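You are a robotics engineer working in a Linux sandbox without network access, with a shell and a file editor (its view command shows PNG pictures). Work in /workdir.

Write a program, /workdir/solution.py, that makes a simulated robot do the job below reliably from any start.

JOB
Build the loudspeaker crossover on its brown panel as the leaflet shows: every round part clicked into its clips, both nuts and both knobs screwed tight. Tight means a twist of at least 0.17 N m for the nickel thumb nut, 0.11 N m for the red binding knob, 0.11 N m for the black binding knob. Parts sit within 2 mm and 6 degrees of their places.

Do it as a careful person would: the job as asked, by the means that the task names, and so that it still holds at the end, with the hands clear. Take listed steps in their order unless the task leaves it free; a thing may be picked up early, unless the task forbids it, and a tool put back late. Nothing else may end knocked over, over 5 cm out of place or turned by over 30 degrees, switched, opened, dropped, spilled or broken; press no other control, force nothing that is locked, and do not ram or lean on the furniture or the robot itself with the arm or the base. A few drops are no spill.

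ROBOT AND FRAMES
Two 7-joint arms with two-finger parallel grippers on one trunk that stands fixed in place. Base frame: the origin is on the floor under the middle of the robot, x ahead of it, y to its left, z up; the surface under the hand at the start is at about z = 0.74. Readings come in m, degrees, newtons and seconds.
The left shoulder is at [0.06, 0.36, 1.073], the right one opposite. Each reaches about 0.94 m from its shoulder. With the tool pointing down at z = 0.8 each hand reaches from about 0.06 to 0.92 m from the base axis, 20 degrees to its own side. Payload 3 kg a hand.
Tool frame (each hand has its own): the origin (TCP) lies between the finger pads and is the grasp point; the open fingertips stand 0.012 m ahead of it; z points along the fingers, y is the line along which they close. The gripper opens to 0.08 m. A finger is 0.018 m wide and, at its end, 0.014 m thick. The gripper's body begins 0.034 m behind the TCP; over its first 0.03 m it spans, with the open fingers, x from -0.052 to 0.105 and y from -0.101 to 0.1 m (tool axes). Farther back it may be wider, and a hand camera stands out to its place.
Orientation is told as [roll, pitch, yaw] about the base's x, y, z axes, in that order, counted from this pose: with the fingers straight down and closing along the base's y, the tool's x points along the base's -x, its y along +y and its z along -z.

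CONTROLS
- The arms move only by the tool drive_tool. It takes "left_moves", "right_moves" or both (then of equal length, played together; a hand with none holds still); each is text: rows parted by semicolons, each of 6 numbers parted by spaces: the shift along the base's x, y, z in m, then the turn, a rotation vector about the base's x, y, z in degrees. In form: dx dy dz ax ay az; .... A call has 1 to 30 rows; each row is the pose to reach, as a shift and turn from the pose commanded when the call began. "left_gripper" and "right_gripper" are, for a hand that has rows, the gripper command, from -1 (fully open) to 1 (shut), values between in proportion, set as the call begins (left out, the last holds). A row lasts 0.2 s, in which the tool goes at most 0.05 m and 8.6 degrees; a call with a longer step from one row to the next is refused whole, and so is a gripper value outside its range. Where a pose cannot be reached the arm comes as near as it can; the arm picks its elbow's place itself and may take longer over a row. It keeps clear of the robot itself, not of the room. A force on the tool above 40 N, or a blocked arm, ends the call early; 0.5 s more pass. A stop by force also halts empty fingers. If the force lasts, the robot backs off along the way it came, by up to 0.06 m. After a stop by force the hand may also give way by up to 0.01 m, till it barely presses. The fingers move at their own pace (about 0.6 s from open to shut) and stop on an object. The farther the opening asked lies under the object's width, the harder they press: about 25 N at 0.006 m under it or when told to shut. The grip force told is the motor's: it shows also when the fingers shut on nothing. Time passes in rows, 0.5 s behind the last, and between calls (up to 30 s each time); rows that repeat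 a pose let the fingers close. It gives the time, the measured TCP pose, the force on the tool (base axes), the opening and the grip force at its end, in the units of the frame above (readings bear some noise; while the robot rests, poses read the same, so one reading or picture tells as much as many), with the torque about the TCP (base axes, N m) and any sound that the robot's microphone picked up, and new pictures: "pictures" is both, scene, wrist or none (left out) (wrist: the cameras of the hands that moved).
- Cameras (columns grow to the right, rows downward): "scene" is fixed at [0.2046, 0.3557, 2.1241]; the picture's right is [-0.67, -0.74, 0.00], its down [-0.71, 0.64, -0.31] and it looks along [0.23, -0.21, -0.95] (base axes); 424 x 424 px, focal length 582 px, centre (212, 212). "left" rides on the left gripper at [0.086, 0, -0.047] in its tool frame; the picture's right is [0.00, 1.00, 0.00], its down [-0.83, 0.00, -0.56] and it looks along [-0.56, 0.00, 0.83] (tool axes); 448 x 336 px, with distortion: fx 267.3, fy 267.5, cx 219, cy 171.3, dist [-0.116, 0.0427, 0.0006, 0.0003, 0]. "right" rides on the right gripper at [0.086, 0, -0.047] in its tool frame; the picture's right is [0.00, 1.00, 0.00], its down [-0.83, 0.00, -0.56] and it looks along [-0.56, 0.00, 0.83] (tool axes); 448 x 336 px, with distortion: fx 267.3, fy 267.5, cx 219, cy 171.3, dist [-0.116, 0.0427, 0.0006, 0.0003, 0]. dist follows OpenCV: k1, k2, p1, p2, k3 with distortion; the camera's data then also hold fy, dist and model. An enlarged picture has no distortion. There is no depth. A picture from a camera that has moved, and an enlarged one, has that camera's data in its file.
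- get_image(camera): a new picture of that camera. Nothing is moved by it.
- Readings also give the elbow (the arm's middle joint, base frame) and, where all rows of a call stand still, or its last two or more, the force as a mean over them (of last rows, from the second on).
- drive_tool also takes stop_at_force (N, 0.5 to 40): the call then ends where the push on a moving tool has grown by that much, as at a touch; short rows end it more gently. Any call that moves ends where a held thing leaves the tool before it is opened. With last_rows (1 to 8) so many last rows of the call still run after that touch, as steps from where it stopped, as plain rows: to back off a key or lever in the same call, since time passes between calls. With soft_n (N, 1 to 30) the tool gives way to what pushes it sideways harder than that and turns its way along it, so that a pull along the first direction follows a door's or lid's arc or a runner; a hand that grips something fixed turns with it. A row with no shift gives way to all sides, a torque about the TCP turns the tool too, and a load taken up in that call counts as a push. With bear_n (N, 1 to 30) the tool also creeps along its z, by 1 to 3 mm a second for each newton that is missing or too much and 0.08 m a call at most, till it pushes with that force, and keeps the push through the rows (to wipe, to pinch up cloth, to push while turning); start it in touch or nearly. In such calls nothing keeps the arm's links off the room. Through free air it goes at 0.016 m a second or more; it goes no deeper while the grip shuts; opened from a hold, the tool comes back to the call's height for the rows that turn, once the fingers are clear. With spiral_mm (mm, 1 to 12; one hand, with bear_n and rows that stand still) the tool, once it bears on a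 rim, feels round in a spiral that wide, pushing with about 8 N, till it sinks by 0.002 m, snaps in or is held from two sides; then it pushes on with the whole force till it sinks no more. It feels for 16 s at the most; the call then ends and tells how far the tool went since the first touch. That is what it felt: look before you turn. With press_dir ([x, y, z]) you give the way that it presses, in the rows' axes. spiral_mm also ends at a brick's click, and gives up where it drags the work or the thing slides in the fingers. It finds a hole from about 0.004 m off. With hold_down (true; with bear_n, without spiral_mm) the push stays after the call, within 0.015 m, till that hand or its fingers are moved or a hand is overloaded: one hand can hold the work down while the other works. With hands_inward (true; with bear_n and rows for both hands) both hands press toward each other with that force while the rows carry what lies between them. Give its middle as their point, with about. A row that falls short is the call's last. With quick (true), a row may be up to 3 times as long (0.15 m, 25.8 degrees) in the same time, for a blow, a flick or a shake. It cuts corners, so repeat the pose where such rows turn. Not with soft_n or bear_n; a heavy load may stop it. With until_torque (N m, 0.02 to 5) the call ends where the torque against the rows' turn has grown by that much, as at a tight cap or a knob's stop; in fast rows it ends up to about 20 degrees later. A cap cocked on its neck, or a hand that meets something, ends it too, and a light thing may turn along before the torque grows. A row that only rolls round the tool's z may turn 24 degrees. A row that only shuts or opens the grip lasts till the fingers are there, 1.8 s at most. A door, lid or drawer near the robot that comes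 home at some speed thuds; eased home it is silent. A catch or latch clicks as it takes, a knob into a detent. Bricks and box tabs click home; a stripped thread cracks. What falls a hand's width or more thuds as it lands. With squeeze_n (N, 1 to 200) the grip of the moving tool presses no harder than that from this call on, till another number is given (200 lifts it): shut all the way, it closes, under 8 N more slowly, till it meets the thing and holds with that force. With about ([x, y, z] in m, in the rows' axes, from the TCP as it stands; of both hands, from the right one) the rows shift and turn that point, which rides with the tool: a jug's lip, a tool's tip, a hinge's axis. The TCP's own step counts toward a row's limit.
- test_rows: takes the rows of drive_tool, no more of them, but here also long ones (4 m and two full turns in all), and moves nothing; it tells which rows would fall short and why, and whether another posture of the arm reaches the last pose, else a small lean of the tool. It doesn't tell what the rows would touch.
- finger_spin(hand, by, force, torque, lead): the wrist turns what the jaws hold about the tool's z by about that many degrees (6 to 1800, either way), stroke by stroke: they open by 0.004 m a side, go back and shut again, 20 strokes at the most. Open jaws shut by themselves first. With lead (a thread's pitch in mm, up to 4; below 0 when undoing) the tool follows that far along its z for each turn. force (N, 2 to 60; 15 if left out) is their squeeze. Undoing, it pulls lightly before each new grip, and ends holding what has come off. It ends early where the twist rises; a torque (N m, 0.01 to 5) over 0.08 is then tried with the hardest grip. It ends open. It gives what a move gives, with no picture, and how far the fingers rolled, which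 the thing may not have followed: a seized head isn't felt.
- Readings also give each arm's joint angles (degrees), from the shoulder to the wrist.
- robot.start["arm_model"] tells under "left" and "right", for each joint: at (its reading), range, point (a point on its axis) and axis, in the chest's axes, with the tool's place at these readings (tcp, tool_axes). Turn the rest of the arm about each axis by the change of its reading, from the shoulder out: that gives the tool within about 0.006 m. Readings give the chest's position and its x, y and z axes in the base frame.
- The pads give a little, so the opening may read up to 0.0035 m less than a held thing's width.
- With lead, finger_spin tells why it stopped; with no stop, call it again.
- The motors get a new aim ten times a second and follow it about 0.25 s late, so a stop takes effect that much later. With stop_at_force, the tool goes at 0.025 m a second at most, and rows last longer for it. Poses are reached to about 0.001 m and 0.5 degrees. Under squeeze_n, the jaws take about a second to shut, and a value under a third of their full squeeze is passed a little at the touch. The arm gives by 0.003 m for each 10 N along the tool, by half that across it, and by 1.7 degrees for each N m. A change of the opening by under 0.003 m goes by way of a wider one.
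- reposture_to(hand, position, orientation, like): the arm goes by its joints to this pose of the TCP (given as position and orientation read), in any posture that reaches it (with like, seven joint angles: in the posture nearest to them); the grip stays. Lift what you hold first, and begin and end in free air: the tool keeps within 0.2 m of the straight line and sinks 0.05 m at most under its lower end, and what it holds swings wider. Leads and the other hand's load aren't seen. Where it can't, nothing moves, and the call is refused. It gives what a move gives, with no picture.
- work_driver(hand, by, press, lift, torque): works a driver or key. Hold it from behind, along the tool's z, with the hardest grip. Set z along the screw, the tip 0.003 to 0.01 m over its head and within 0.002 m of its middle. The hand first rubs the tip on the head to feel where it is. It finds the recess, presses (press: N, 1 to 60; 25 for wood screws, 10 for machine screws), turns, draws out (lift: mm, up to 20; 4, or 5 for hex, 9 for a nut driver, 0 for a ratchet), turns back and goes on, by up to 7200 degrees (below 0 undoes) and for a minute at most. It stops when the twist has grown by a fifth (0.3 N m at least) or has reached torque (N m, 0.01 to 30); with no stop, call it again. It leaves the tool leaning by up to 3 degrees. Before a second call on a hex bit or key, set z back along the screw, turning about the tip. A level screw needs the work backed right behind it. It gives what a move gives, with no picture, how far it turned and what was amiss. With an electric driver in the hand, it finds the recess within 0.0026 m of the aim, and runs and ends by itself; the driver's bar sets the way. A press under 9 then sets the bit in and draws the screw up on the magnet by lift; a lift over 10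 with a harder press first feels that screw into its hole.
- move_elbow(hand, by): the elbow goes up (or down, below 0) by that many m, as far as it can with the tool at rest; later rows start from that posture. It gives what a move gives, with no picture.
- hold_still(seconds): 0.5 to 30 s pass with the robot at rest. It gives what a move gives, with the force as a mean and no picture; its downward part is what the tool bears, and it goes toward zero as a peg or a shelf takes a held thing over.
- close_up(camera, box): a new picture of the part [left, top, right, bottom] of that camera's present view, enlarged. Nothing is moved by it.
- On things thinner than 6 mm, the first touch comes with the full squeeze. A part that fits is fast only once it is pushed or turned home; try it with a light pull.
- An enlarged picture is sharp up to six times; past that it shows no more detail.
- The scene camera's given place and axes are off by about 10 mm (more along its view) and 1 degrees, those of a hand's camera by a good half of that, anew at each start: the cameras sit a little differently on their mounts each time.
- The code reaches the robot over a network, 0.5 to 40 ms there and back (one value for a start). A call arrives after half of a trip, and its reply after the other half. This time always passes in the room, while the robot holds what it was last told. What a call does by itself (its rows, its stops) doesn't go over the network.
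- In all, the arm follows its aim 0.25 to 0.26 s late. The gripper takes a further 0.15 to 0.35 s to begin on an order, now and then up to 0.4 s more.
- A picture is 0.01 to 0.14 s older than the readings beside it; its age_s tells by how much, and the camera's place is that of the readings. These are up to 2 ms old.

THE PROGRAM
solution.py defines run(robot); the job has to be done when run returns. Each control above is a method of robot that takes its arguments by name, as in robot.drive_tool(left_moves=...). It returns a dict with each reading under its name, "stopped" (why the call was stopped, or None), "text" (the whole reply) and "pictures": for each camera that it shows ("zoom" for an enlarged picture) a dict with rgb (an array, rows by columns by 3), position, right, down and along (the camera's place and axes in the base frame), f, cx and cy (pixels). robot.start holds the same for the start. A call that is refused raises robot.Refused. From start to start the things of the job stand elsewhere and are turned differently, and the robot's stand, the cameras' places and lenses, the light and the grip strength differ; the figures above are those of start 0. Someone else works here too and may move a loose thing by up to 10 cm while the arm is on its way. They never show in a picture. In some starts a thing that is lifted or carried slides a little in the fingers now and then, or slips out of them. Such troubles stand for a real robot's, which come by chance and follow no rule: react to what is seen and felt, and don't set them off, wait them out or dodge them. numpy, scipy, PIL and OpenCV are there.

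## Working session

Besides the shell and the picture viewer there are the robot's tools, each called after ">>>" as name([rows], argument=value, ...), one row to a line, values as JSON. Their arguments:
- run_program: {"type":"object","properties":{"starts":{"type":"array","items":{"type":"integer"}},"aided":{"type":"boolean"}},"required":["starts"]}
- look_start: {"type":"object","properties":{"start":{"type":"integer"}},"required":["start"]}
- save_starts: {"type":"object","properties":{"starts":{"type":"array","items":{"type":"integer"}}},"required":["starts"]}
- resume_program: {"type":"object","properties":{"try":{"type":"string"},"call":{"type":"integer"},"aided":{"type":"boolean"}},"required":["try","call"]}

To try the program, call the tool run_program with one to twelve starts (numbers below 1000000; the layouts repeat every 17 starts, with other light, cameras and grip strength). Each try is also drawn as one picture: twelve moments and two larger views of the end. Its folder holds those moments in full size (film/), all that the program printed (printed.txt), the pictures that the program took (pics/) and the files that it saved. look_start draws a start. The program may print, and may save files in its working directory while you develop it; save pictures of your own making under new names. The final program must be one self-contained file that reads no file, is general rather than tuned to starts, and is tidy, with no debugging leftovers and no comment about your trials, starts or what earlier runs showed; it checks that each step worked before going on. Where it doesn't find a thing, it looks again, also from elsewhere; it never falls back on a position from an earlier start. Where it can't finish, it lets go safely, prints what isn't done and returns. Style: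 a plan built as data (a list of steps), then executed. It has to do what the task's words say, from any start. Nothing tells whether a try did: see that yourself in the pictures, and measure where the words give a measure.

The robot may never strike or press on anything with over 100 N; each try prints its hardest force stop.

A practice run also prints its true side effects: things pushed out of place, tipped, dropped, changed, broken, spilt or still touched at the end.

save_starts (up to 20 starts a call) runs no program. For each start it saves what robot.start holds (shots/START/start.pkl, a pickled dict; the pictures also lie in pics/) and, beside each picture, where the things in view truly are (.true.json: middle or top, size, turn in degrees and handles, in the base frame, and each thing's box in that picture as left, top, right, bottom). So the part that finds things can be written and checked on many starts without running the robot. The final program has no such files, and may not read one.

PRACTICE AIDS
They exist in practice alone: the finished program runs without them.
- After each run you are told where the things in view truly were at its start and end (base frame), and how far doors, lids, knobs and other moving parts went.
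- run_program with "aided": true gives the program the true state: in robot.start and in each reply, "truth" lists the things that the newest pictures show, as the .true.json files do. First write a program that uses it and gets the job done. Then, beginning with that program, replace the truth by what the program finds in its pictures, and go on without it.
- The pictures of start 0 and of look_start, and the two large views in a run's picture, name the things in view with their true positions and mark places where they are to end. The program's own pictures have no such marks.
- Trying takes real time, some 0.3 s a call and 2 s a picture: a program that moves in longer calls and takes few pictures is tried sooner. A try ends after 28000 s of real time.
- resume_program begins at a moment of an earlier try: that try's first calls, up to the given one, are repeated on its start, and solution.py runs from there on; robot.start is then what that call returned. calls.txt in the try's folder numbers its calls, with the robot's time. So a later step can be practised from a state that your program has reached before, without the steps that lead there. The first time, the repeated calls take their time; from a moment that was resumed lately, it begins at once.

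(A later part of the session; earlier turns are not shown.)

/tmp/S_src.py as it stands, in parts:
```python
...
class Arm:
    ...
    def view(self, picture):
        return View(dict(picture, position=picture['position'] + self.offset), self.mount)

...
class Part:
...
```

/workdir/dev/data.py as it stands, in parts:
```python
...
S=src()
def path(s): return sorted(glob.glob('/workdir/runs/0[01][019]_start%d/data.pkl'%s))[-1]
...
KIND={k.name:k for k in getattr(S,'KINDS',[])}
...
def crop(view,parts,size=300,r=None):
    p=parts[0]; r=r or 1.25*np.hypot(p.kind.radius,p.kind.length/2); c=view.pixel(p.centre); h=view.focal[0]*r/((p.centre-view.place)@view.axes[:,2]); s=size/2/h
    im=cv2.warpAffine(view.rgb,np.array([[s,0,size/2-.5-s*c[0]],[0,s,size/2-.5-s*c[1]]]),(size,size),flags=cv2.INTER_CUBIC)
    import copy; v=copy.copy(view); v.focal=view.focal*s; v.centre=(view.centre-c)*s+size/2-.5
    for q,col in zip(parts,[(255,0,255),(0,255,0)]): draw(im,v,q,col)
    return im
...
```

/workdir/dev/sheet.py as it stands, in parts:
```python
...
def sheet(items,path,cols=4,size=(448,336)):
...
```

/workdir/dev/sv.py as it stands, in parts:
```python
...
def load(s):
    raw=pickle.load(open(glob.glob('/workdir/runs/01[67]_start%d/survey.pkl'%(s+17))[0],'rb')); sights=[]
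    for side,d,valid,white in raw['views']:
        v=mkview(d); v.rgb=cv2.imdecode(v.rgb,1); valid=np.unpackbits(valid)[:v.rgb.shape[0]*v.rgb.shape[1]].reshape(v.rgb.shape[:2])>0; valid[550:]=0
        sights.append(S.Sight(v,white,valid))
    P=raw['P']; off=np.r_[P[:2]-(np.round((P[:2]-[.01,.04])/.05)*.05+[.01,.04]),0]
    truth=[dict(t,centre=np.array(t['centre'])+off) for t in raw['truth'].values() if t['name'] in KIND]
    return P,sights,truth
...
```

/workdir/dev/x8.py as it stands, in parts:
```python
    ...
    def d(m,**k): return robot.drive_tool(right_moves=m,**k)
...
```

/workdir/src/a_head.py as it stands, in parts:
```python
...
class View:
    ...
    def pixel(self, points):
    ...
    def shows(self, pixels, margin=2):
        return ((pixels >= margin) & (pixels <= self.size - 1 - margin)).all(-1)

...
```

```bash
cd /workdir && cat src/d_table.py
```

```text
# ---------------------------------------------------------------- the table and what lies on it

def joined(tiles):
    """One view from enlarged pictures that a camera took from one place."""
    first, focal = tiles[0], 560.0
    spans = np.array([(np.array([[0, 0], tile.size - 1]) - tile.centre) / tile.focal for tile in tiles]) * focal
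    low, high = spans[:, 0].min(0), spans[:, 1].max(0)
    size = tuple((high - low).astype(int))
    total, cover = 0, 1e-6
    for tile in tiles:
        gain = focal / tile.focal
        warp = np.c_[np.diag(gain), -tile.centre * gain - low]
        fade = np.outer(*(np.minimum(np.arange(n), np.arange(n)[::-1]).clip(1, 30) - 1 for n in tile.size[::-1]))
        fade = cv2.warpAffine(np.float32(fade), warp, size)[..., None]
        total, cover = total + fade * cv2.warpAffine(tile.rgb, warp, size), cover + fade
    view = copy.copy(first)
    view.rgb, view.size = np.uint8(total / cover), np.array(size)
    view.focal, view.centre = np.array([focal, focal]), -low
    return view, cv2.erode(np.uint8(cover[..., 0] > 0.5), np.ones((9, 9)), borderValue=0) > 0


def surface(part, spacing=1.0):
    """Points all over a part."""
    corners = part.kind.corners
    along = np.r_[0, np.cumsum(np.linalg.norm(np.diff(corners, axis=0), axis=1))]
    r, h = (np.interp(np.r_[np.arange(0, along[-1], spacing), along], along, corners[:, k]) for k in (0, 1))
    angles = np.arange(0, 2 * np.pi, spacing * MM / part.kind.radius)
    circle = np.c_[np.cos(angles), np.sin(angles)] @ np.linalg.svd(part.axis[None])[2][1:]
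    return part.centre + (r[:, None, None] * circle + h[:, None, None] * part.axis).reshape(-1, 3) * MM


def reach_down(kind, axes):
    """How far under its middle a part's lowest point lies."""
    cos = axes[..., 2, None]
    return (kind.corners[:, 0] * np.sqrt(np.maximum(1 - cos ** 2, 0)) - kind.corners[:, 1] * cos).max(-1) * MM


def disc(radius):
    return cv2.getStructuringElement(cv2.MORPH_ELLIPSE, (2 * radius + 1, 2 * radius + 1))


def grown(mask, radius):
    return cv2.dilate(np.uint8(mask), disc(radius)) > 0


class Table:
    """A map of the table, from views of it: what is bare, what is tray, and how high the rest may stand."""
    STEP, SHAPE = 2 * MM, (400, 620)

    def __init__(self, panel, sights):
        self.sights = sights
        self.corner = panel[:2] - [0.36, 0.58]
        self.xy = self.corner + np.moveaxis(np.indices(self.SHAPE), 0, -1) * self.STEP
        tints = np.vstack([sight.colour[::8, ::8][sight.valid[::8, ::8]] for sight in sights])
        counts, *bins = np.histogram2d(tints[:, 1], tints[:, 2], np.arange(-1.5, 1.5, 0.06))
        counts[22:28, 22:28] = 0
        peak = np.array(np.unravel_index(counts.argmax(), counts.shape)) * 0.06 - 1.47
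        tint = np.median(tints[np.linalg.norm(tints[:, 1:] - peak, axis=1) < 0.1], 0)
        self.bare, self.tray, self.seen = np.zeros((3, *self.SHAPE), bool)
        self.things = []
        for sight in sights:
            off = sight.colour - tint
            bare = (np.linalg.norm(off[..., 1:], axis=2) < 0.11) & (np.abs(off[..., 0] + 0.15) < 0.65)
            bare = cv2.morphologyEx(np.uint8(bare), cv2.MORPH_OPEN, disc(3))
            plain = ~grown(np.linalg.norm(sight.edges, axis=2) > 0.4, 3) & (bare == 0)
            plain &= np.linalg.norm(sight.colour[..., 1:], axis=2) < 0.2
            count, patches = cv2.connectedComponents(cv2.morphologyEx(np.uint8(plain), cv2.MORPH_OPEN, disc(4)))
            areas = np.bincount(self.laid(sight, np.uint16(patches), TRAY_Z).ravel(), minlength=count) * self.STEP ** 2
            tray = (patches > 0) & (areas[patches] > 0.0045)
            self.bare |= self.laid(sight, bare, TABLE_Z) > 0
            self.tray |= self.laid(sight, np.uint8(tray), TRAY_Z) > 0
            self.seen |= self.laid(sight, np.ones_like(bare), TABLE_Z) > 0
            self.things.append((bare == 0) & ~grown(tray, 4))
        self.top = cv2.fillConvexPoly(np.zeros(self.SHAPE, np.uint8), cv2.convexHull(cv2.findNonZero(
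            np.uint8(~grown(~self.bare, 3)))), 1)
        self.top = grown(self.top, 3)
        self.tray &= self.top & ~self.bare
        self.slope = self.leaflets(panel)
        self.ground = None

    def laid(self, sight, image, z):
        """An image of that view laid on the map at a height; zero where the view doesn't reach."""
        square = np.float32([[0, 0], [0, 1], [1, 1], [1, 0]]) * 20
        near = sight.view.on_plane(sight.view.sight(sight.view.size / 2), z)[0]
        square += np.float32((near[:2] - self.corner)[::-1] / self.STEP)
        pixels = sight.view.pixel(np.c_[self.corner + square[:, ::-1] * self.STEP, np.full(4, z)])
        warp = cv2.getPerspectiveTransform(square, np.float32(pixels))
        ahead = (self.xy - sight.view.place[:2]) @ sight.view.axes[:2, 2] > (sight.view.place[2] - z) * sight.view.axes[2, 2]
        return ahead * cv2.warpPerspective(image * sight.valid, warp, self.SHAPE[::-1],
                                           flags=cv2.INTER_NEAREST | cv2.WARP_INVERSE_MAP)

    def cells(self, points):
        at = np.rint((points[..., :2] - self.corner) / self.STEP).astype(int)
        return at[..., 0].clip(0, self.SHAPE[0] - 1), at[..., 1].clip(0, self.SHAPE[1] - 1)

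    def leaflets(self, panel):
        """The height of what leans behind the work: it rises from where the bare table is last seen."""
        x = self.xy[..., 0]
        foot = np.where(grown(~grown(~self.bare, 1), 1), x, 0).max(0) + self.STEP
        hidden = (foot > panel[0] + 0.1) & (foot < np.where(self.seen, x, 0).max(0) - 0.008)
        foot = grey_closing(np.where(hidden, foot, x.max() + 0.01), 35)
        return np.where(x >= foot, np.minimum(TABLE_Z + 0.004 + LEAFLET_SLOPE * (x - foot), TABLE_Z + LEAFLET_HEIGHT), 0)

    def on_panel(self, panel, margin=0):
        local = base_to_panel(panel, np.dstack([self.xy, np.zeros(self.SHAPE)]))
        return (np.abs(local[..., :2]) < np.array(PANEL_SIZE[:2]) / 2 + margin).all(-1)

    def settle(self, parts):
        """Works out the ground's height, also where nothing but these parts hid it."""
        other = np.zeros(self.SHAPE, bool)
        for sight in self.sights:
            shown = np.ones(sight.valid.shape, np.uint8)
            for part in parts:
                pixels = sight.view.pixel(surface(part, 3.0))
                if sight.view.shows(pixels).any():
                    cv2.fillConvexPoly(shown, cv2.convexHull(np.int32(pixels.round())), 0)
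            shown = cv2.erode(shown, disc(7))
            other |= (self.laid(sight, shown, TABLE_Z) > 0) & (self.laid(sight, shown, TRAY_Z) > 0)
        near_parts = grown(self.with_parts(np.zeros(self.SHAPE), parts) > 0, 10)
        known = self.bare | self.tray
        nearest = tuple(distance_transform_edt(~known, return_distances=False, return_indices=True))
        level = np.where(self.tray, TRAY_Z, TABLE_Z)
        self.ground = np.where(known | (near_parts & ~other), level[nearest], TABLE_Z + UNKNOWN_HEIGHT)
        self.ground[~known & grown(self.bare, 4) & grown(self.tray, 4)] = TRAY_Z
        self.ground = np.where(self.slope > 0, self.slope, self.ground)

    def with_parts(self, heights, parts):
        heights = heights.copy()
        for part in parts:
            points = surface(part)
            np.maximum.at(heights, self.cells(points), points[:, 2])
        return heights

    def sights_on(self, point, count=3):
        """The nearest views that show a point well."""
        def shows(sight):
            pixels = sight.view.pixel(point + 0.018 * np.array([[1, 0, 0], [-1, 0, 0], [0, 1, 0], [0, -1, 0]]))
            return sight.view.shows(pixels).all() and sight.valid[tuple(np.int32(pixels).T[::-1])].all()

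        best = sorted(filter(shows, self.sights), key=lambda sight: np.linalg.norm(sight.view.place - point))
        return [sight.near(point, 0.065) for sight in best[:count]]

    def leads(self, kind, allowed):
        """Places where something stands that has a part's colour, the likeliest first."""
        mean, stray = COLOURS[kind.colour]
        alike = [1 / (1 + cv2.transform(((sight.colour - np.float32(mean)) / np.float32(stray)) ** 2,
                                        np.ones((1, 3))) ** 2 / 9) * things + np.float32(1e-6)
                 for sight, things in zip(self.sights, self.things)]
        top = 1.7 * kind.radius if kind.rod else kind.length
        score = 0
        for z in (TABLE_Z + top, TRAY_Z + top):
            maps = np.array([self.laid(sight, image, z) for sight, image in zip(self.sights, alike)])
            score = np.maximum(score, maps.sum(0) / np.maximum((maps > 0).sum(0), 1))
        score = cv2.GaussianBlur(np.float32(score * allowed), (0, 0), 0.4 * kind.radius / self.STEP)
        for _ in range(110):
            _, best, _, at = cv2.minMaxLoc(score)
            if best < 0.14:
                break
            yield self.xy[at[::-1]]
            cv2.circle(score, at, round(max(0.012, 0.35 * kind.length, 0.8 * kind.radius) / self.STEP), 0, -1)

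    def resting(self, kind):
        """A penalty on poses that reach into the table or a leaflet, or hang in the air."""
        def penalty(centres, axes):
            at = self.cells(centres)
            foot = centres[:, 2] - reach_down(kind, axes) - TABLE_Z
            odd = ~self.top[at] | (self.slope[at] > TABLE_Z + 0.01) | (kind.rod & (np.abs(axes[:, 2]) > 0.75))
            return 30 * np.maximum(-foot - 0.001, 0) + 10 * np.maximum(foot - 0.028, 0) + 0.2 * odd
        return penalty

    def search(self, kind, allowed, count):
        """The best finds of a kind of part among the allowed cells."""
        penalty, finds = self.resting(kind), []
        for spot in self.leads(kind, allowed):
            sights = self.sights_on(np.r_[spot, TRAY_Z])[:2]
            finds += guesses(kind, spot, sights, penalty) if sights else []
        for keep, shift, tilt, finest in ((8 * count + 14, 3.0, 15, 1.2), (2 * count + 3, 1.5, 6, 0.5)):
            finds = [(part, self.sights_on(part.centre)) for part in best_apart(finds, keep)]
            finds = [refine(part, sights, shift, tilt, finest, penalty, count=100) for part, sights in finds if sights]
        finds = [(part, self.sights_on(part.centre)) for part in finds]
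        return [right_way_up(part, sights, 0.5, penalty) for part, sights in finds if sights]

    def find_parts(self, panel, wanted, known):
        """Finds loose parts, as many of each kind as wanted tells: first round the panel, then on it and far off."""
        parts = []
        free = self.top & (self.slope < TABLE_Z + 0.012)
        usual = ~self.on_panel(panel, 2) & (np.abs(self.xy[..., 1] - panel[1]) < 0.4)
        for area, least in ((usual, FOUND), (grown(~usual, 5), FOUND + 0.1)):
            finds = []
            for kind, count in wanted.items():
                missing = count - sum(part.kind is kind for part in parts)
                finds += self.search(kind, free & area, missing) if missing > 0 else []
            for part in sorted(finds, key=lambda part: -part.match):
                if part.match > least and sum(other.kind is part.kind for other in parts) < wanted[part.kind]:
                    parts += [] if any(overlap(part, other) for other in parts + known) else [part]
        return parts


def best_apart(finds, count):
    """The best finds, leaving out those that repeat a better one."""
    kept = []
    for part in sorted(finds, key=lambda part: -part.match):
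        if not any(np.linalg.norm(part.centre - other.centre) < 0.003 and abs(part.axis @ other.axis) > 0.97
                   for other in kept):
            kept.append(part)
    return kept[:count]


def inside(part, points):
    along = (points - part.centre) @ part.axis
    out = np.linalg.norm(points - part.centre - along[:, None] * part.axis, axis=1)
    return (np.abs(along) < part.kind.length / 2) & (out < part.kind.radius)


def overlap(part, other):
    return any(inside(b, a.centre + 0.7 * (surface(a, 4.0) - a.centre)).mean() > 0.15
               for a, b in ((part, other), (other, part)))


def guesses(kind, spot, sights, penalty, scatter=5.0):
    """The likeliest poses of a part near a spot: one lying flat and one at any lean."""
    chance = np.random.default_rng(1)
    flat, count = (600, 1000) if kind.rod else (300, 1100)
    axes = chance.normal(size=(count, 3))
    axes[:, 2] *= 0.25 if kind.rod else 1.5
    axes[:flat] *= [1, 1, 0] if kind.rod else [0, 0, 1]
    axes /= np.linalg.norm(axes, axis=1, keepdims=True)
    foot = chance.choice([TABLE_Z, TRAY_Z, TRAY_Z + (0.004 if kind.rod else 0.008)], count, p=[0.5, 0.35, 0.15])
    centres = np.c_[spot + chance.normal(size=(count, 2)) * scatter * MM, foot + reach_down(kind, axes)]
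    scores = likeness(kind, centres, axes, sights, 2.0) - penalty(centres, axes)
    return [Part(kind, centres[i], axes[i], scores[i]) for i in (scores[:flat].argmax(), flat + scores[flat:].argmax())]


def right_way_up(part, sights, finest, penalty):
    """For a part with a top and a foot: the better of its pose and the one upside down."""
    if not part.kind.sided:
        return part
    waist = part.kind.waist[:, 1].mean() * MM * part.axis
    flipped = refine(Part(part.kind, part.centre + 2 * waist, -part.axis), sights, 1.5, 8, finest, penalty)
    return max(part, flipped, key=lambda p: p.match)
```

```bash
cd /workdir && cat dev/x7.py && cat dev/x6.py && cat dev/x8.py && cat dev/sv.py dev/sv2.py dev/t8.py dev/util.py dev/data.py
```

```text
import pickle,time
class Spy:
    def __init__(s,robot): s.r=robot; s.start=robot.start; s.Refused=robot.Refused; s.truth={}; s.note(robot.start)
    def note(s,r):
        for t in r.get('truth') or []: s.truth[(t['name'],tuple(np.round(t['centre'],2)))]=t
    def __getattr__(s,n):
        def f(**k):
            r=getattr(s.r,n)(**k); s.note(r)
            if r.get('stopped'): print('STOP',r['stopped'])
            return r
        return f
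def run(robot):
    t0=time.time()
    robot=Spy(robot)
    L,R=Arm(robot,'left'),Arm(robot,'right')
    park=lambda a: a.move([.33,a.outward*.5,1.02],attitude(),brisk=True)
    park(R); L.move([.42,.08,1.05],attitude(),brisk=True,rest=1)
    s,P,sc=spot_panel(L.picture())
    out=[]
    for a in (L,R):
        own=calibrate(a,P)
        if a is L: P=np.r_[own[:2],PANEL_Z,own[3]]
        a.offset=P[:3]-own[:3]; a.read(a.reply); print(a.offset,a.white)
        for dx,dy,yaw in SURVEY_VIEWS:
            ax=attitude(yaw=yaw); p=a.within_reach(np.array([P[0]+dx,P[1]+a.outward*dy,.96]),ax)
            a.move(p,ax,brisk=True,rest=1); v,valid=joined(a.tiles()); print(np.round((a.place-p)*1000),a.joints)
            d=dict(v.__dict__); d['rgb']=cv2.imencode('.png',v.rgb)[1]; out.append((a.side,d,np.packbits(valid),a.white))
        park(a)
    pickle.dump(dict(views=out,truth=robot.truth,P=P,off={a.side:a.offset for a in (L,R)}),open('survey.pkl','wb'))
    t1=time.time(); x=np.random.rand(1000,1000); [cv2.GaussianBlur(x,(0,0),5) for i in range(20)]
    print('.'*2000)
def creep(a,p,ax,step=.004,force=3):
    n=max(1,math.ceil((a.place[2]-p[2])/step)); z0=a.place[2]
    for i in range(n):
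        q=np.r_[p[:2],z0+(p[2]-z0)*(i+1)/n]
        r=Rotation.from_matrix(ax@a.axes.T).as_rotvec(degrees=True)
        a.drive([np.r_[q-a.place,r]*k/2 for k in(1,2)],stop_at_force=force)
        if a.reply['stopped']: return True
def run(robot):
    L,R=Arm(robot,'left'),Arm(robot,'right')
    truth=robot.start['truth']
    def T(n,k=0): return [t for t in truth if n in t['name']][k]
    L.move([.35,.5,1.05],attitude(),brisk=True)
    rough=np.array([.61,.09,.754,0]); calibrate(R,rough); off=R.panel[:3]-rough[:3]
    def tr(name):
        r=robot.close_up(camera='right',box=[190,240,250,285])
        return [(t['name'][:9],t['centre'],t['yaw'],t['tilt']) for t in r['truth'] if t['name'].startswith((name,'crossover'))]
    truth.append(dict(name='black binding knob',centre=[.5125,.0143,.749]))
    def screw(name,post):
        for k in range(12):
            z=base_to_panel(R.panel,R.place)[2]
            R.drive([[0]*6],opening=R.width+.009) 
            a=R.joints[6]+195; n=math.ceil(a/24)
            R.drive([[0,0,0,0,0,a*(i+1)/n] for i in range(n)])
            ax=attitude(yaw=R.reply['right_orientation'][2])
            settle(R,panel_to_base(R.panel,[*post,z]),ax,n=2)
            R.drive([[0]*6],opening=0); st(R,'shut')
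            R.drive([[0,0,-.001*a/360,0,0,-a] for a in range(20,301,20)],until_torque=.1); st(R,'turn'); print(tr(name))
            if R.reply['stopped']: break
        for k in range(14):
            R.drive([[0,0,0,0,0,-3]]*3); print('step',R.torque[2],R.reply['right_orientation'][2],R.width,tr(name))
    for name,k,h,d,grip,post,seat,top in (('small air',0,20,42,16,(50,8),0,36),('clamp',0,5,32,11,(50,8),20,36),('nickel',0,15,24,17,(50,8),25,36),('black post',0,8,20,14,(56,-106),0,22),('black bind',0,18,18,19,(56,-106),8,22)):
        t=T(name,k); c=np.array(t['centre'])+off; z=c[2]+(grip-h/2)*MM
        ax=attitude(); R.move([c[0],c[1],.86],ax,opening=(d+14)*MM); R.move([c[0],c[1],z+.025],ax); creep(R,np.r_[c[:2],z],ax,.008,6); st(R,name+' down'); print(R.place-c)
        R.drive([[0]*6],opening=0); st(R,'grip'); R.shift([0,0,.08]); st(R,'lift'); OUT[name+'0']=R.zoom([110,170,330,335])
        p=panel_to_base(R.panel,[*post,top+grip+25]); R.move(p+[0,0,.01],ax); R.move(p,ax)
        creep(R,panel_to_base(R.panel,[*post,top+grip+3]),ax,.006); st(R,'over'); OUT[name+'1']=R.zoom([110,170,330,335])
        hit=creep(R,panel_to_base(R.panel,[*post,seat+grip-2]),ax,.003); st(R,'touch'); print(hit,tr(name)); OUT[name+'2']=R.zoom([110,170,330,335])
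        if name in('nickel','black bind'): screw(name,post)
        R.drive([[0]*6],opening=R.width+.009); R.shift([0,0,.06]); OUT[name+'3']=R.zoom_on(panel_to_base(R.panel,[*post,seat+h/2]),.035); print(tr(name))
    pickle.dump({k:v.__dict__ for k,v in OUT.items()},open('views.pkl','wb'))
    print('.'*2000)
def run(robot):
    log=open('log.txt','w')
    def P(*a): print(*a,file=log,flush=True)
    def tr():
        r=robot.close_up(camera='right',box=[190,240,250,285])
        return [(t['name'][:9],t['centre'],t['yaw']) for t in r['truth'] if t['name'].startswith(('nickel','crossover'))]
    def show(tag,r):
        extra=[l for l in r['text'].split('\n') if not l.startswith(('left','right','chest','time_s','truth'))]
        P(tag,r['time_s'],r['right_orientation'][2],r['right_torque'],r['right_wrist_force'],r['right_grip_width'],r['right_finger_force'],r['stopped'],[e[:300] for e in extra],tr())
    def d(m,**k): return robot.drive_tool(right_moves=m,**k)
    show('start',robot.hold_still(seconds=.5))
    show('open',d('0 0 0 0 0 0',right_gripper=1-.033/.04))
    show('back',d(';'.join('0 0 0 0 0 %d'%(20*i) for i in range(1,7))))
    for T in (.14,.17,.2,.25):
        show('shut',d('0 0 0 0 0 0',right_gripper=1))
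        show('tight%.2f'%T,d(';'.join('0 0 0 0 0 %.1f'%(-1.5*i) for i in range(1,31)),until_torque=T))
        show('hold',robot.hold_still(seconds=.5))
        show('open',d('0 0 0 0 0 0',right_gripper=1-.033/.04))
    show('spin',robot.finger_spin(hand='right',by=60,force=60,torque=.3,lead=1))
    show('spin',robot.finger_spin(hand='right',by=60,force=60,torque=.3,lead=1))
    show('shut',d('0 0 0 0 0 0',right_gripper=1,squeeze_n=200))
    show('shut',d('0 0 0 0 0 0;0 0 0 0 0 0;0 0 0 0 0 0',right_gripper=1))
import sys,time; sys.path.insert(0,'/workdir/dev')
from data import *
cv2.setNumThreads(1)
def mkview(dd):
    v=S.View.__new__(S.View); v.__dict__.update(dd); return v
def load(s):
    raw=pickle.load(open(glob.glob('/workdir/runs/01[67]_start%d/survey.pkl'%(s+17))[0],'rb')); sights=[]
    for side,d,valid,white in raw['views']:
        v=mkview(d); v.rgb=cv2.imdecode(v.rgb,1); valid=np.unpackbits(valid)[:v.rgb.shape[0]*v.rgb.shape[1]].reshape(v.rgb.shape[:2])>0; valid[550:]=0
        sights.append(S.Sight(v,white,valid))
    P=raw['P']; off=np.r_[P[:2]-(np.round((P[:2]-[.01,.04])/.05)*.05+[.01,.04]),0]
    truth=[dict(t,centre=np.array(t['centre'])+off) for t in raw['truth'].values() if t['name'] in KIND]
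    return P,sights,truth
def mapimg(T,parts):
    H=T.with_parts(T.ground,parts); im=cv2.applyColorMap(np.uint8(np.clip((H-.74)/.06,0,1)*255),cv2.COLORMAP_VIRIDIS)[...,::-1].copy()
    im[T.with_parts(np.zeros(T.SHAPE),parts)>0]=(255,60,60); return im[::-1,::-1]
if __name__=='__main__':
    P,sights,truth=load(int(sys.argv[1]))
    sheet([(i,sg.view.rgb) for i,sg in enumerate(sights)],'v/a.png',cols=4,size=(490,330))
import sys,time; sys.path.insert(0,'/workdir/dev')
from sv import *
from multiprocessing import Pool
def one(s):
    items=[]
    P,sights,truth=load(s); t0=time.time(); T=S.Table(P,sights); t00=time.time()
    log=[]; old=T.search
    def search(kind,allowed,count):
        r=old(kind,allowed,count); log.extend(r); return r
    T.search=search
    parts=T.find_parts(P,{k:k.count for k in S.KINDS},[]); t1=time.time(); T.settle(parts); t2=time.time()
    def err(p): return min([np.linalg.norm(p.centre-t['centre'])*1000 for t in truth if t['name']==p.kind.name],default=-1)
    bad=[p for p in parts if err(p)>2.5 or p.match<.62]
    fa=sorted([p for p in log if err(p)>25 and not any(np.linalg.norm(p.centre-q.centre)<.02 for q in parts)],key=lambda p:-p.match)[:2]
    f=lambda p:'%s %.2f e%.1f'%(p.kind.name[:11],p.match,err(p))
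    print(s,len(parts),'t%.0f %.0f %.0f'%(t00-t0,t1-t00,t2-t1),[k.name for k in S.KINDS if sum(p.kind is k for p in parts)<k.count],'BAD',[f(p) for p in bad],'FALSE',[f(p) for p in fa],flush=True)
    for p in bad+[q for q in fa[:1] if q.match>.55]:
        for sg in T.sights_on(p.centre)[:2]:
            full=[g for g in sights if g.view.place is sg.view.place][0]
            items.append(('%d %s %s'%(s,f(p),np.ravel(S.in_view(p.kind,p.centre[None],p.axis[None],sg,.75)).round(1)),crop(full.view,[p],230)))
    pickle.dump([(p.kind.name,p.centre,p.axis,p.match) for p in parts],open('/tmp/parts%d.pkl'%s,'wb'))
    return items,(s,mapimg(T,parts))
if __name__=='__main__':
    with Pool(2,maxtasksperchild=1) as p: R=p.map(one,list(map(int,sys.argv[1:])) or range(17),1)
    items=sum([r[0] for r in R],[])
    if items: sheet(items[:48],'v/a.png',cols=8,size=(230,230))
    sheet([r[1] for r in R][:12],'v/b.png',cols=3,size=(620,400))
import sys; sys.path.insert(0,'/workdir/dev')
from sv import *
s=pickle.load(open('shots/0/start.pkl','rb')); w=S.View(s['pictures']['right']); ax=S.attitude(*s['right_orientation'])
lp=ax.T@(w.place-s['right_position']); la=ax.T@w.axes; print(lp)
V=pickle.load(open('runs/015_start13/views.pkl','rb')); items=[]
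for n,k,z in(('small air',S.SMALL_COIL,6),('clamp',S.DISC,8.5),('nickel',S.NUT,9.5),('black post',S.BLACK_COLLAR,10)):
    for i in range(3):
        v=mkview(V[n+str(i)]); m=np.r_[v.told_axes.T@(v.place-v.told_place),S.Rotation.from_matrix(v.told_axes.T@v.axes).as_rotvec()]
        v.told_place=lp; v.told_axes=la; v.remount(m)
        sg=S.Sight(v,[4.85,0,-.03]); t=time.time()
        q=S.refine(S.Part(k,np.array([.002,0,z*.001-.002]),S.unit([.1,0,-1])),[sg],(3,.7,3),(1,10,1),.15)
        print(n,i,(q.centre*1000-[0,0,z]).round(2),np.degrees(q.axis[:2]).round(1),round(q.match,2),round(time.time()-t,2))
        im=v.rgb.copy(); draw(im,v,q); items.append((n,im))
print(m*1000)
sheet(items,'v/c.png',cols=4,size=(440,330))

import pickle
np.set_printoptions(suppress=True,linewidth=200,precision=4)
OUT={}
def st(a,tag=''):
    r=a.reply
    extra=[l for l in r['text'].split('\n') if not l.startswith(('left','right','chest','time_s'))]
    print(tag,'t',r['time_s'],base_to_panel(a.panel,a.place).round(1),r[a.side+'_orientation'],'f',a.force,'tq',a.torque[2],'w',a.width,r[a.side+'_finger_force'],(r['stopped'] or '')[:60],[e[:90] for e in extra if 'stopped in' not in e])
def settle(a,p,ax=None,tol=.0004,n=5):
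    for i in range(n):
        a.move(p,ax if i<2 else None)
        if np.linalg.norm((a.place-p)[:2])<tol: break
def pick(a,c,yaw,z,opening):
    ax=attitude(0,0,yaw)
    a.move([c[0],c[1],.85],ax,opening=opening); settle(a,np.array([c[0],c[1],z+.025]),ax)
    a.move([c[0],c[1],z],stop_at_force=8); st(a,'down')
    a.shift([0,0,0],opening=0,rest=5); st(a,'grip')
    a.shift([0,0,.09]); st(a,'lift')
import pickle, glob, sys, cv2, numpy as np
sys.path.insert(0,'/workdir/dev')
from sheet import sheet
np.set_printoptions(suppress=True,linewidth=200,precision=4)
import importlib.util, types
def src():
    m=types.ModuleType('S'); sys.modules['S']=m
    code=''.join(open(f).read() for f in sorted(glob.glob('/workdir/src/[a-y]_*.py')))
    open('/tmp/S_src.py','w').write(code)
    exec(compile(code,'/tmp/S_src.py','exec'),m.__dict__); return m
S=src()
def path(s): return sorted(glob.glob('/workdir/runs/0[01][019]_start%d/data.pkl'%s))[-1]
class D:
    def __init__(d,s):
        d.s=s; raw=pickle.load(open(path(s),'rb')); d.log=raw['log']; d.truth=raw['truth']; d.cal=raw['cal']
    def view(d,i):
        tag,cam,p=d.log[i]; p=dict(p); p['rgb']=cv2.imdecode(p['rgb'],1); v=S.View(p,d.cal[cam][1]); v.tag=tag; v.cam=cam; v.whole='dist' in p and np.any(p['dist']); return v
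    def views(d,f): return [d.view(i) for i,(t,c,p) in enumerate(d.log) if f(t,c)]
    def P(d):
        for k,t in d.truth.items():
            if 'panel' in k[0]: return np.r_[t['centre'][:2],.754]
        return np.r_[np.round((d.cal['left'][0][:2]+d.cal['right'][0][:2])/2,2),.754]
    def off(d,cam): return d.cal[cam][0][:3]-d.P()
KIND={k.name:k for k in getattr(S,'KINDS',[])}
TABLE=None
def white(d,cam):
    vs=[v for v in d.views(lambda t,c: t in('survey0',) and c==cam) if v.whole]
    c=S.log_colour(vs[0].rgb[20:180,80:370]).reshape(-1,3)
    return np.median(c,0)-np.array([0,-.37,.24])
def truth_part(d,t,cam):
    k=KIND[t['name']]; y=np.radians(t['yaw'])
    return S.Part(k,np.array(t['centre'])+d.off(cam),np.array([np.cos(y),np.sin(y),0]) if k.rod else S.UP.copy())
def draw(rgb,view,part,col=(255,0,255),scale=1):
    k=part.kind; a=part.axis; eye=view.place-part.centre; e1=S.unit(eye-(eye@a)*a+1e-9); e2=np.cross(a,e1); F=np.c_[e1,e2,a]; e=eye@F/.001
    r=k.rims; vis=np.maximum(((e-r[:,:3])*r[:,6:9]).sum(1),((e-r[:,:3])*r[:,9:12]).sum(1))>0
    f=k.flanks; c=np.minimum(f[:,0]/e[0],1); P=np.vstack([r[vis,:3],np.c_[f[:,0]*c,f[:,0]*f[:,2]*np.sqrt(1-c*c),f[:,1]]])
    for p in (view.pixel(part.centre+P@F.T*.001)+.5)*scale-.5: cv2.circle(rgb,tuple(np.rint(p*16).astype(int).tolist()),14,col,-1,cv2.LINE_AA,4)
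def crop(view,parts,size=300,r=None):
    p=parts[0]; r=r or 1.25*np.hypot(p.kind.radius,p.kind.length/2); c=view.pixel(p.centre); h=view.focal[0]*r/((p.centre-view.place)@view.axes[:,2]); s=size/2/h
    im=cv2.warpAffine(view.rgb,np.array([[s,0,size/2-.5-s*c[0]],[0,s,size/2-.5-s*c[1]]]),(size,size),flags=cv2.INTER_CUBIC)
    import copy; v=copy.copy(view); v.focal=view.focal*s; v.centre=(view.centre-c)*s+size/2-.5
    for q,col in zip(parts,[(255,0,255),(0,255,0)]): draw(im,v,q,col)
    return im
def pairs(d):
    idx=[i for i,(t,c,p) in enumerate(d.log) if not isinstance(t,str)]
    for i in idx[::2]:
        t=d.truth[d.log[i][0][1]]
        if t['name'] in KIND: yield t,[d.view(i),d.view(i+1)]
```

View /workdir/start0/pics/000_scene.png

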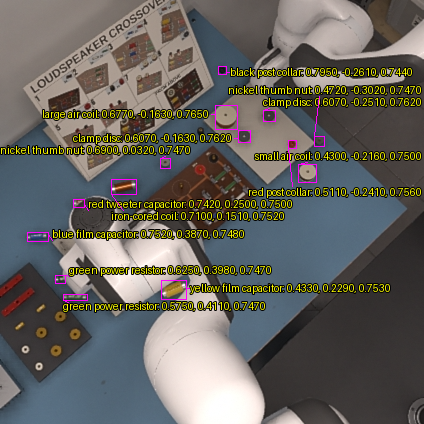

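```bash
cd /workdir && OMP_NUM_THREADS=1 timeout 560 python3 dev/sv2.py 2>&1 | cut -c1-220
```

```text
1 17 t1 38 0 [] BAD [] FALSE ['white speak 0.56 e426.2', 'white speak 0.55 e303.9']
0 17 t1 38 0 [] BAD [] FALSE ['black post  0.57 e202.3', 'white speak 0.54 e405.1']
2 17 t1 36 0 [] BAD [] FALSE ['white speak 0.53 e579.6', 'white speak 0.50 e219.7']
3 17 t1 39 0 [] BAD [] FALSE ['nickel thum 0.53 e406.6', 'white speak 0.53 e90.4']
4 17 t1 36 0 [] BAD [] FALSE ['white speak 0.57 e463.6', 'white speak 0.52 e158.4']
5 17 t1 34 0 [] BAD [] FALSE ['nickel thum 0.52 e551.8', 'white speak 0.51 e187.9']
7 17 t1 35 0 [] BAD ['green power 0.62 e0.6', 'green power 0.59 e0.6'] FALSE ['white speak 0.52 e139.9', 'white speak 0.51 e337.6']
6 17 t1 37 0 [] BAD ['green power 0.61 e0.9', 'green power 0.60 e0.4'] FALSE ['nickel thum 0.54 e142.7', 'white speak 0.51 e564.1']
8 17 t1 34 0 [] BAD [] FALSE ['white speak 0.52 e141.4', 'white speak 0.51 e146.9']
9 17 t1 34 0 [] BAD ['green power 0.70 e15.3', 'white speak 0.67 e366.9', 'green power 0.60 e0.9'] FALSE ['white speak 0.50 e538.5', 'white speak 0.49 e258.2']
10 17 t1 34 0 [] BAD [] FALSE ['nickel thum 0.51 e301.5', 'nickel thum 0.50 e299.3']
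11 17 t1 34 0 [] BAD ['red binding 0.62 e0.3', 'green power 0.61 e1.2'] FALSE ['nickel thum 0.60 e191.2', 'white speak 0.52 e441.7']
12 17 t1 35 0 [] BAD ['white speak 0.66 e236.6', 'green power 0.61 e0.7', 'green power 0.61 e0.8'] FALSE ['white speak 0.55 e507.0', 'white speak 0.50 e502.2']
13 17 t1 35 0 [] BAD [] FALSE ['white speak 0.53 e229.8', 'iron-cored  0.52 e195.1']
14 17 t1 35 0 [] BAD ['green power 0.57 e0.2'] FALSE ['white speak 0.53 e44.6', 'white speak 0.52 e87.0']
15 16 t1 37 0 ['red post collar'] BAD ['green power 0.62 e1.0'] FALSE ['red post co 0.56 e276.9', 'red post co 0.55 e279.9']
16 17 t1 38 0 [] BAD ['green power 0.62 e0.9'] FALSE ['white speak 0.55 e241.9', 'black post  0.55 e301.2']
```

View /workdir/v/b.png

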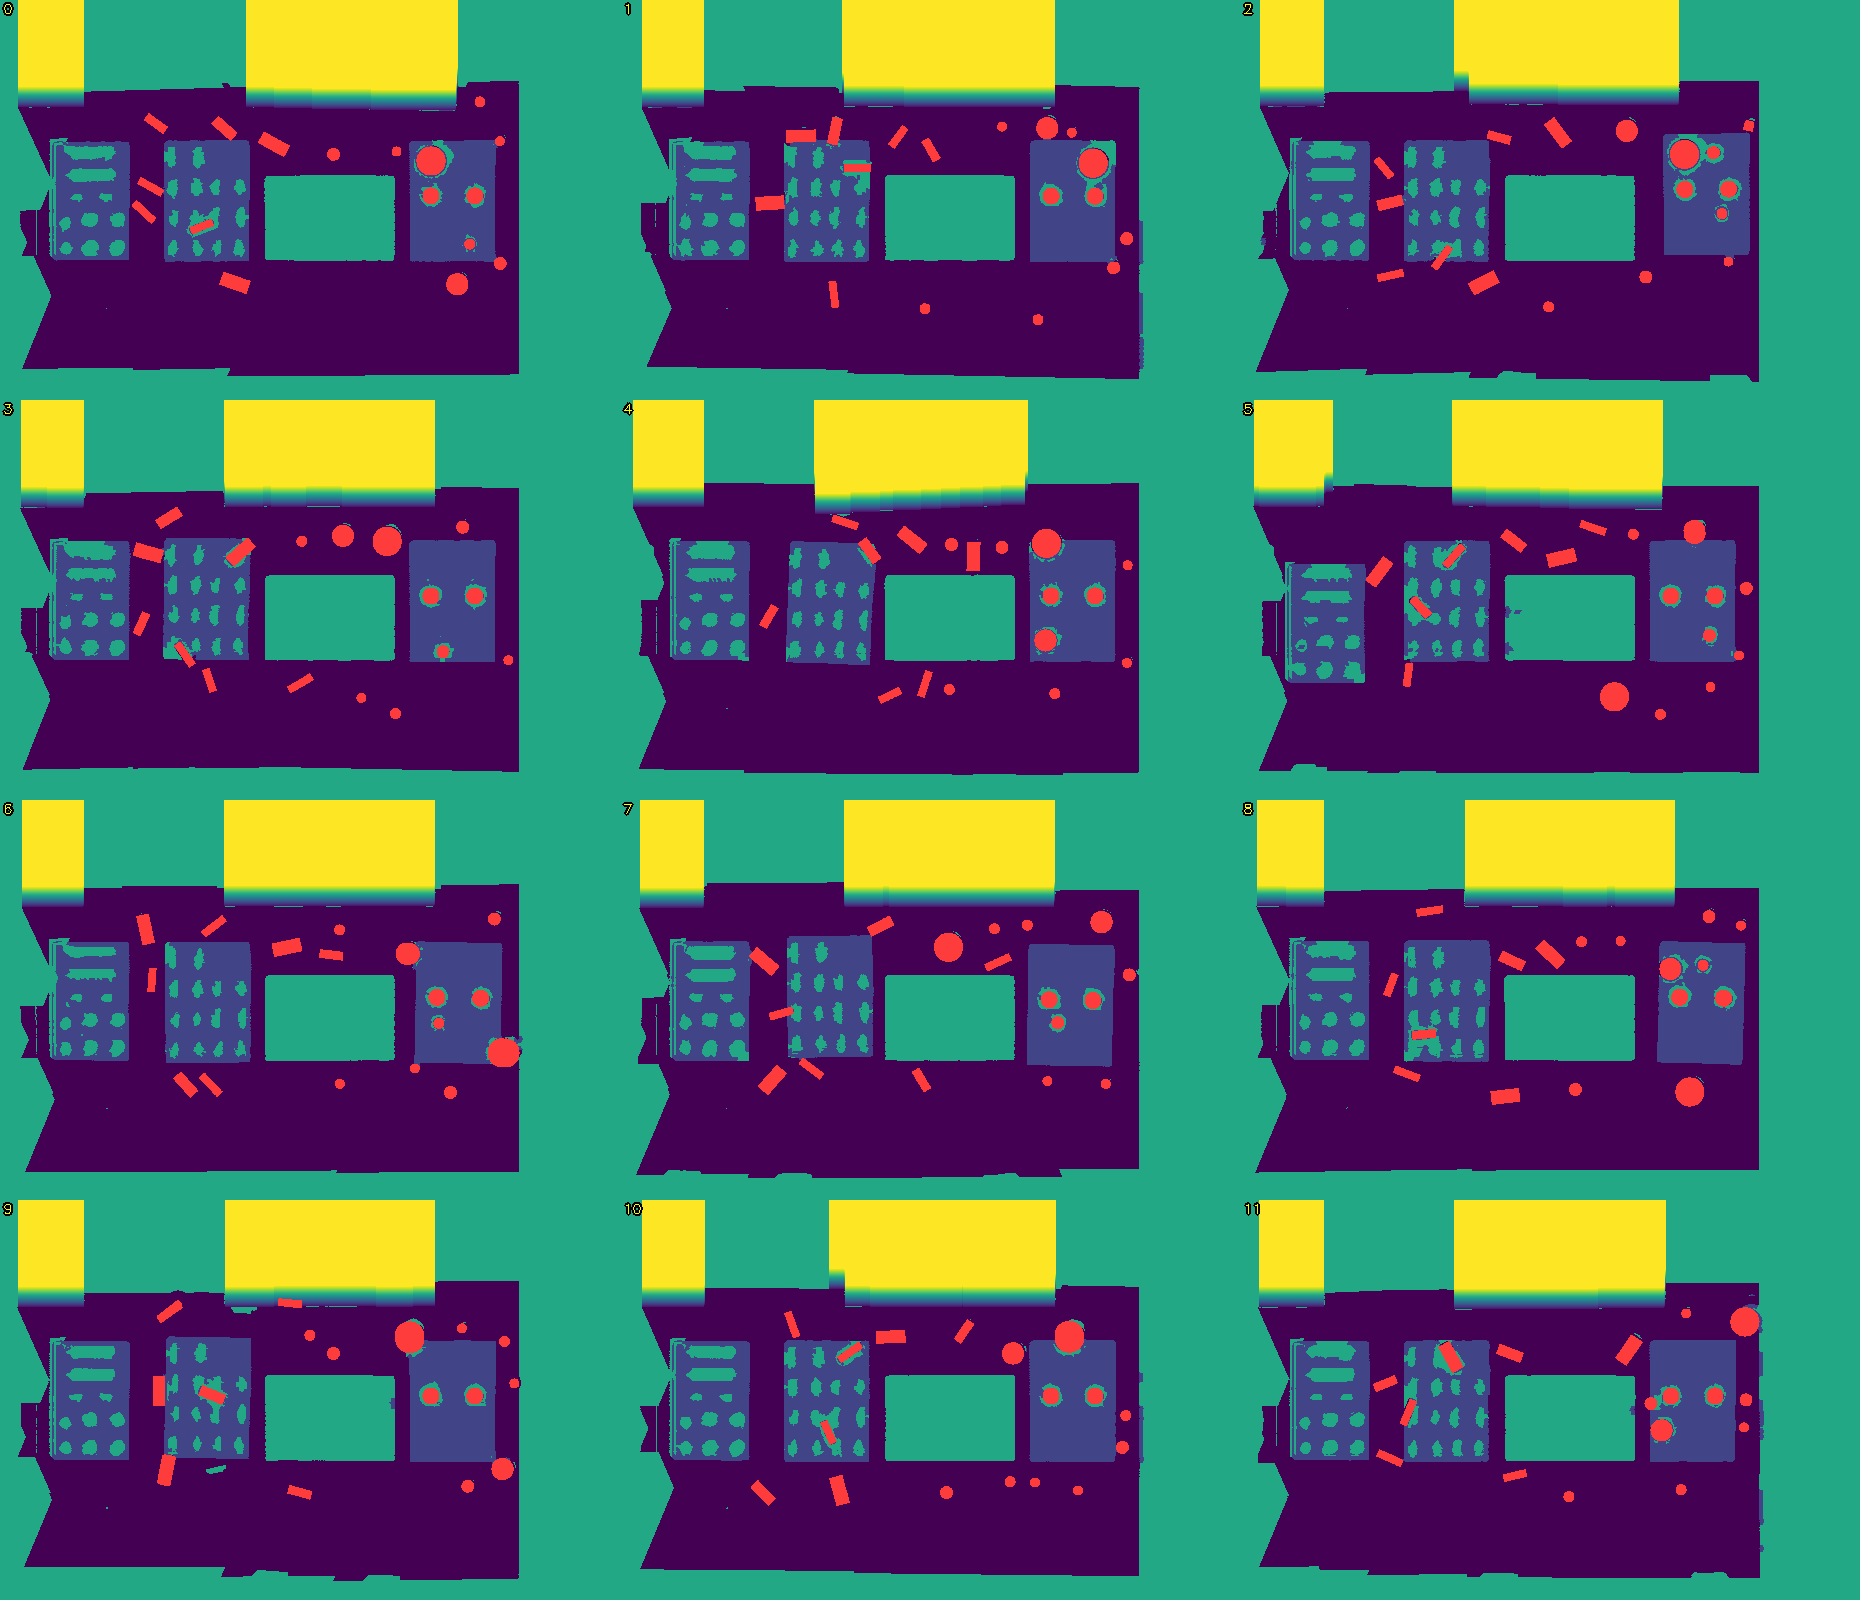

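```bash
cd /workdir && cat > dev/t9.py <<'E'
import sys; sys.path.insert(0,'/workdir/dev')
from sv import *
items=[]
for s in (0,2,5,9,10,11):
    P,sights,truth=load(s); parts=[S.Part(KIND[n],c,a,m) for n,c,a,m in pickle.load(open('/tmp/parts%d.pkl'%s,'rb'))]
    for p in parts:
        if p.kind.rod and p.centre[2]-p.kind.radius>.748:
            ok=[g for g in sights if g.view.shows(g.view.pixel(p.centre),60)]
            g=min(ok,key=lambda g:np.linalg.norm(g.view.place-p.centre))
            items.append(('%d %s foot %.1f tilt %.0f'%(s,p.kind.name[:8],(p.centre[2]-p.kind.radius-.752)*1000,np.degrees(p.axis[2])),crop(g.view,[p],330,r=.06)))
sheet(items,'v/a.png',cols=5,size=(330,330))
E
OMP_NUM_THREADS=1 timeout 300 python3 dev/t9.py
```

```text
(no output)
```

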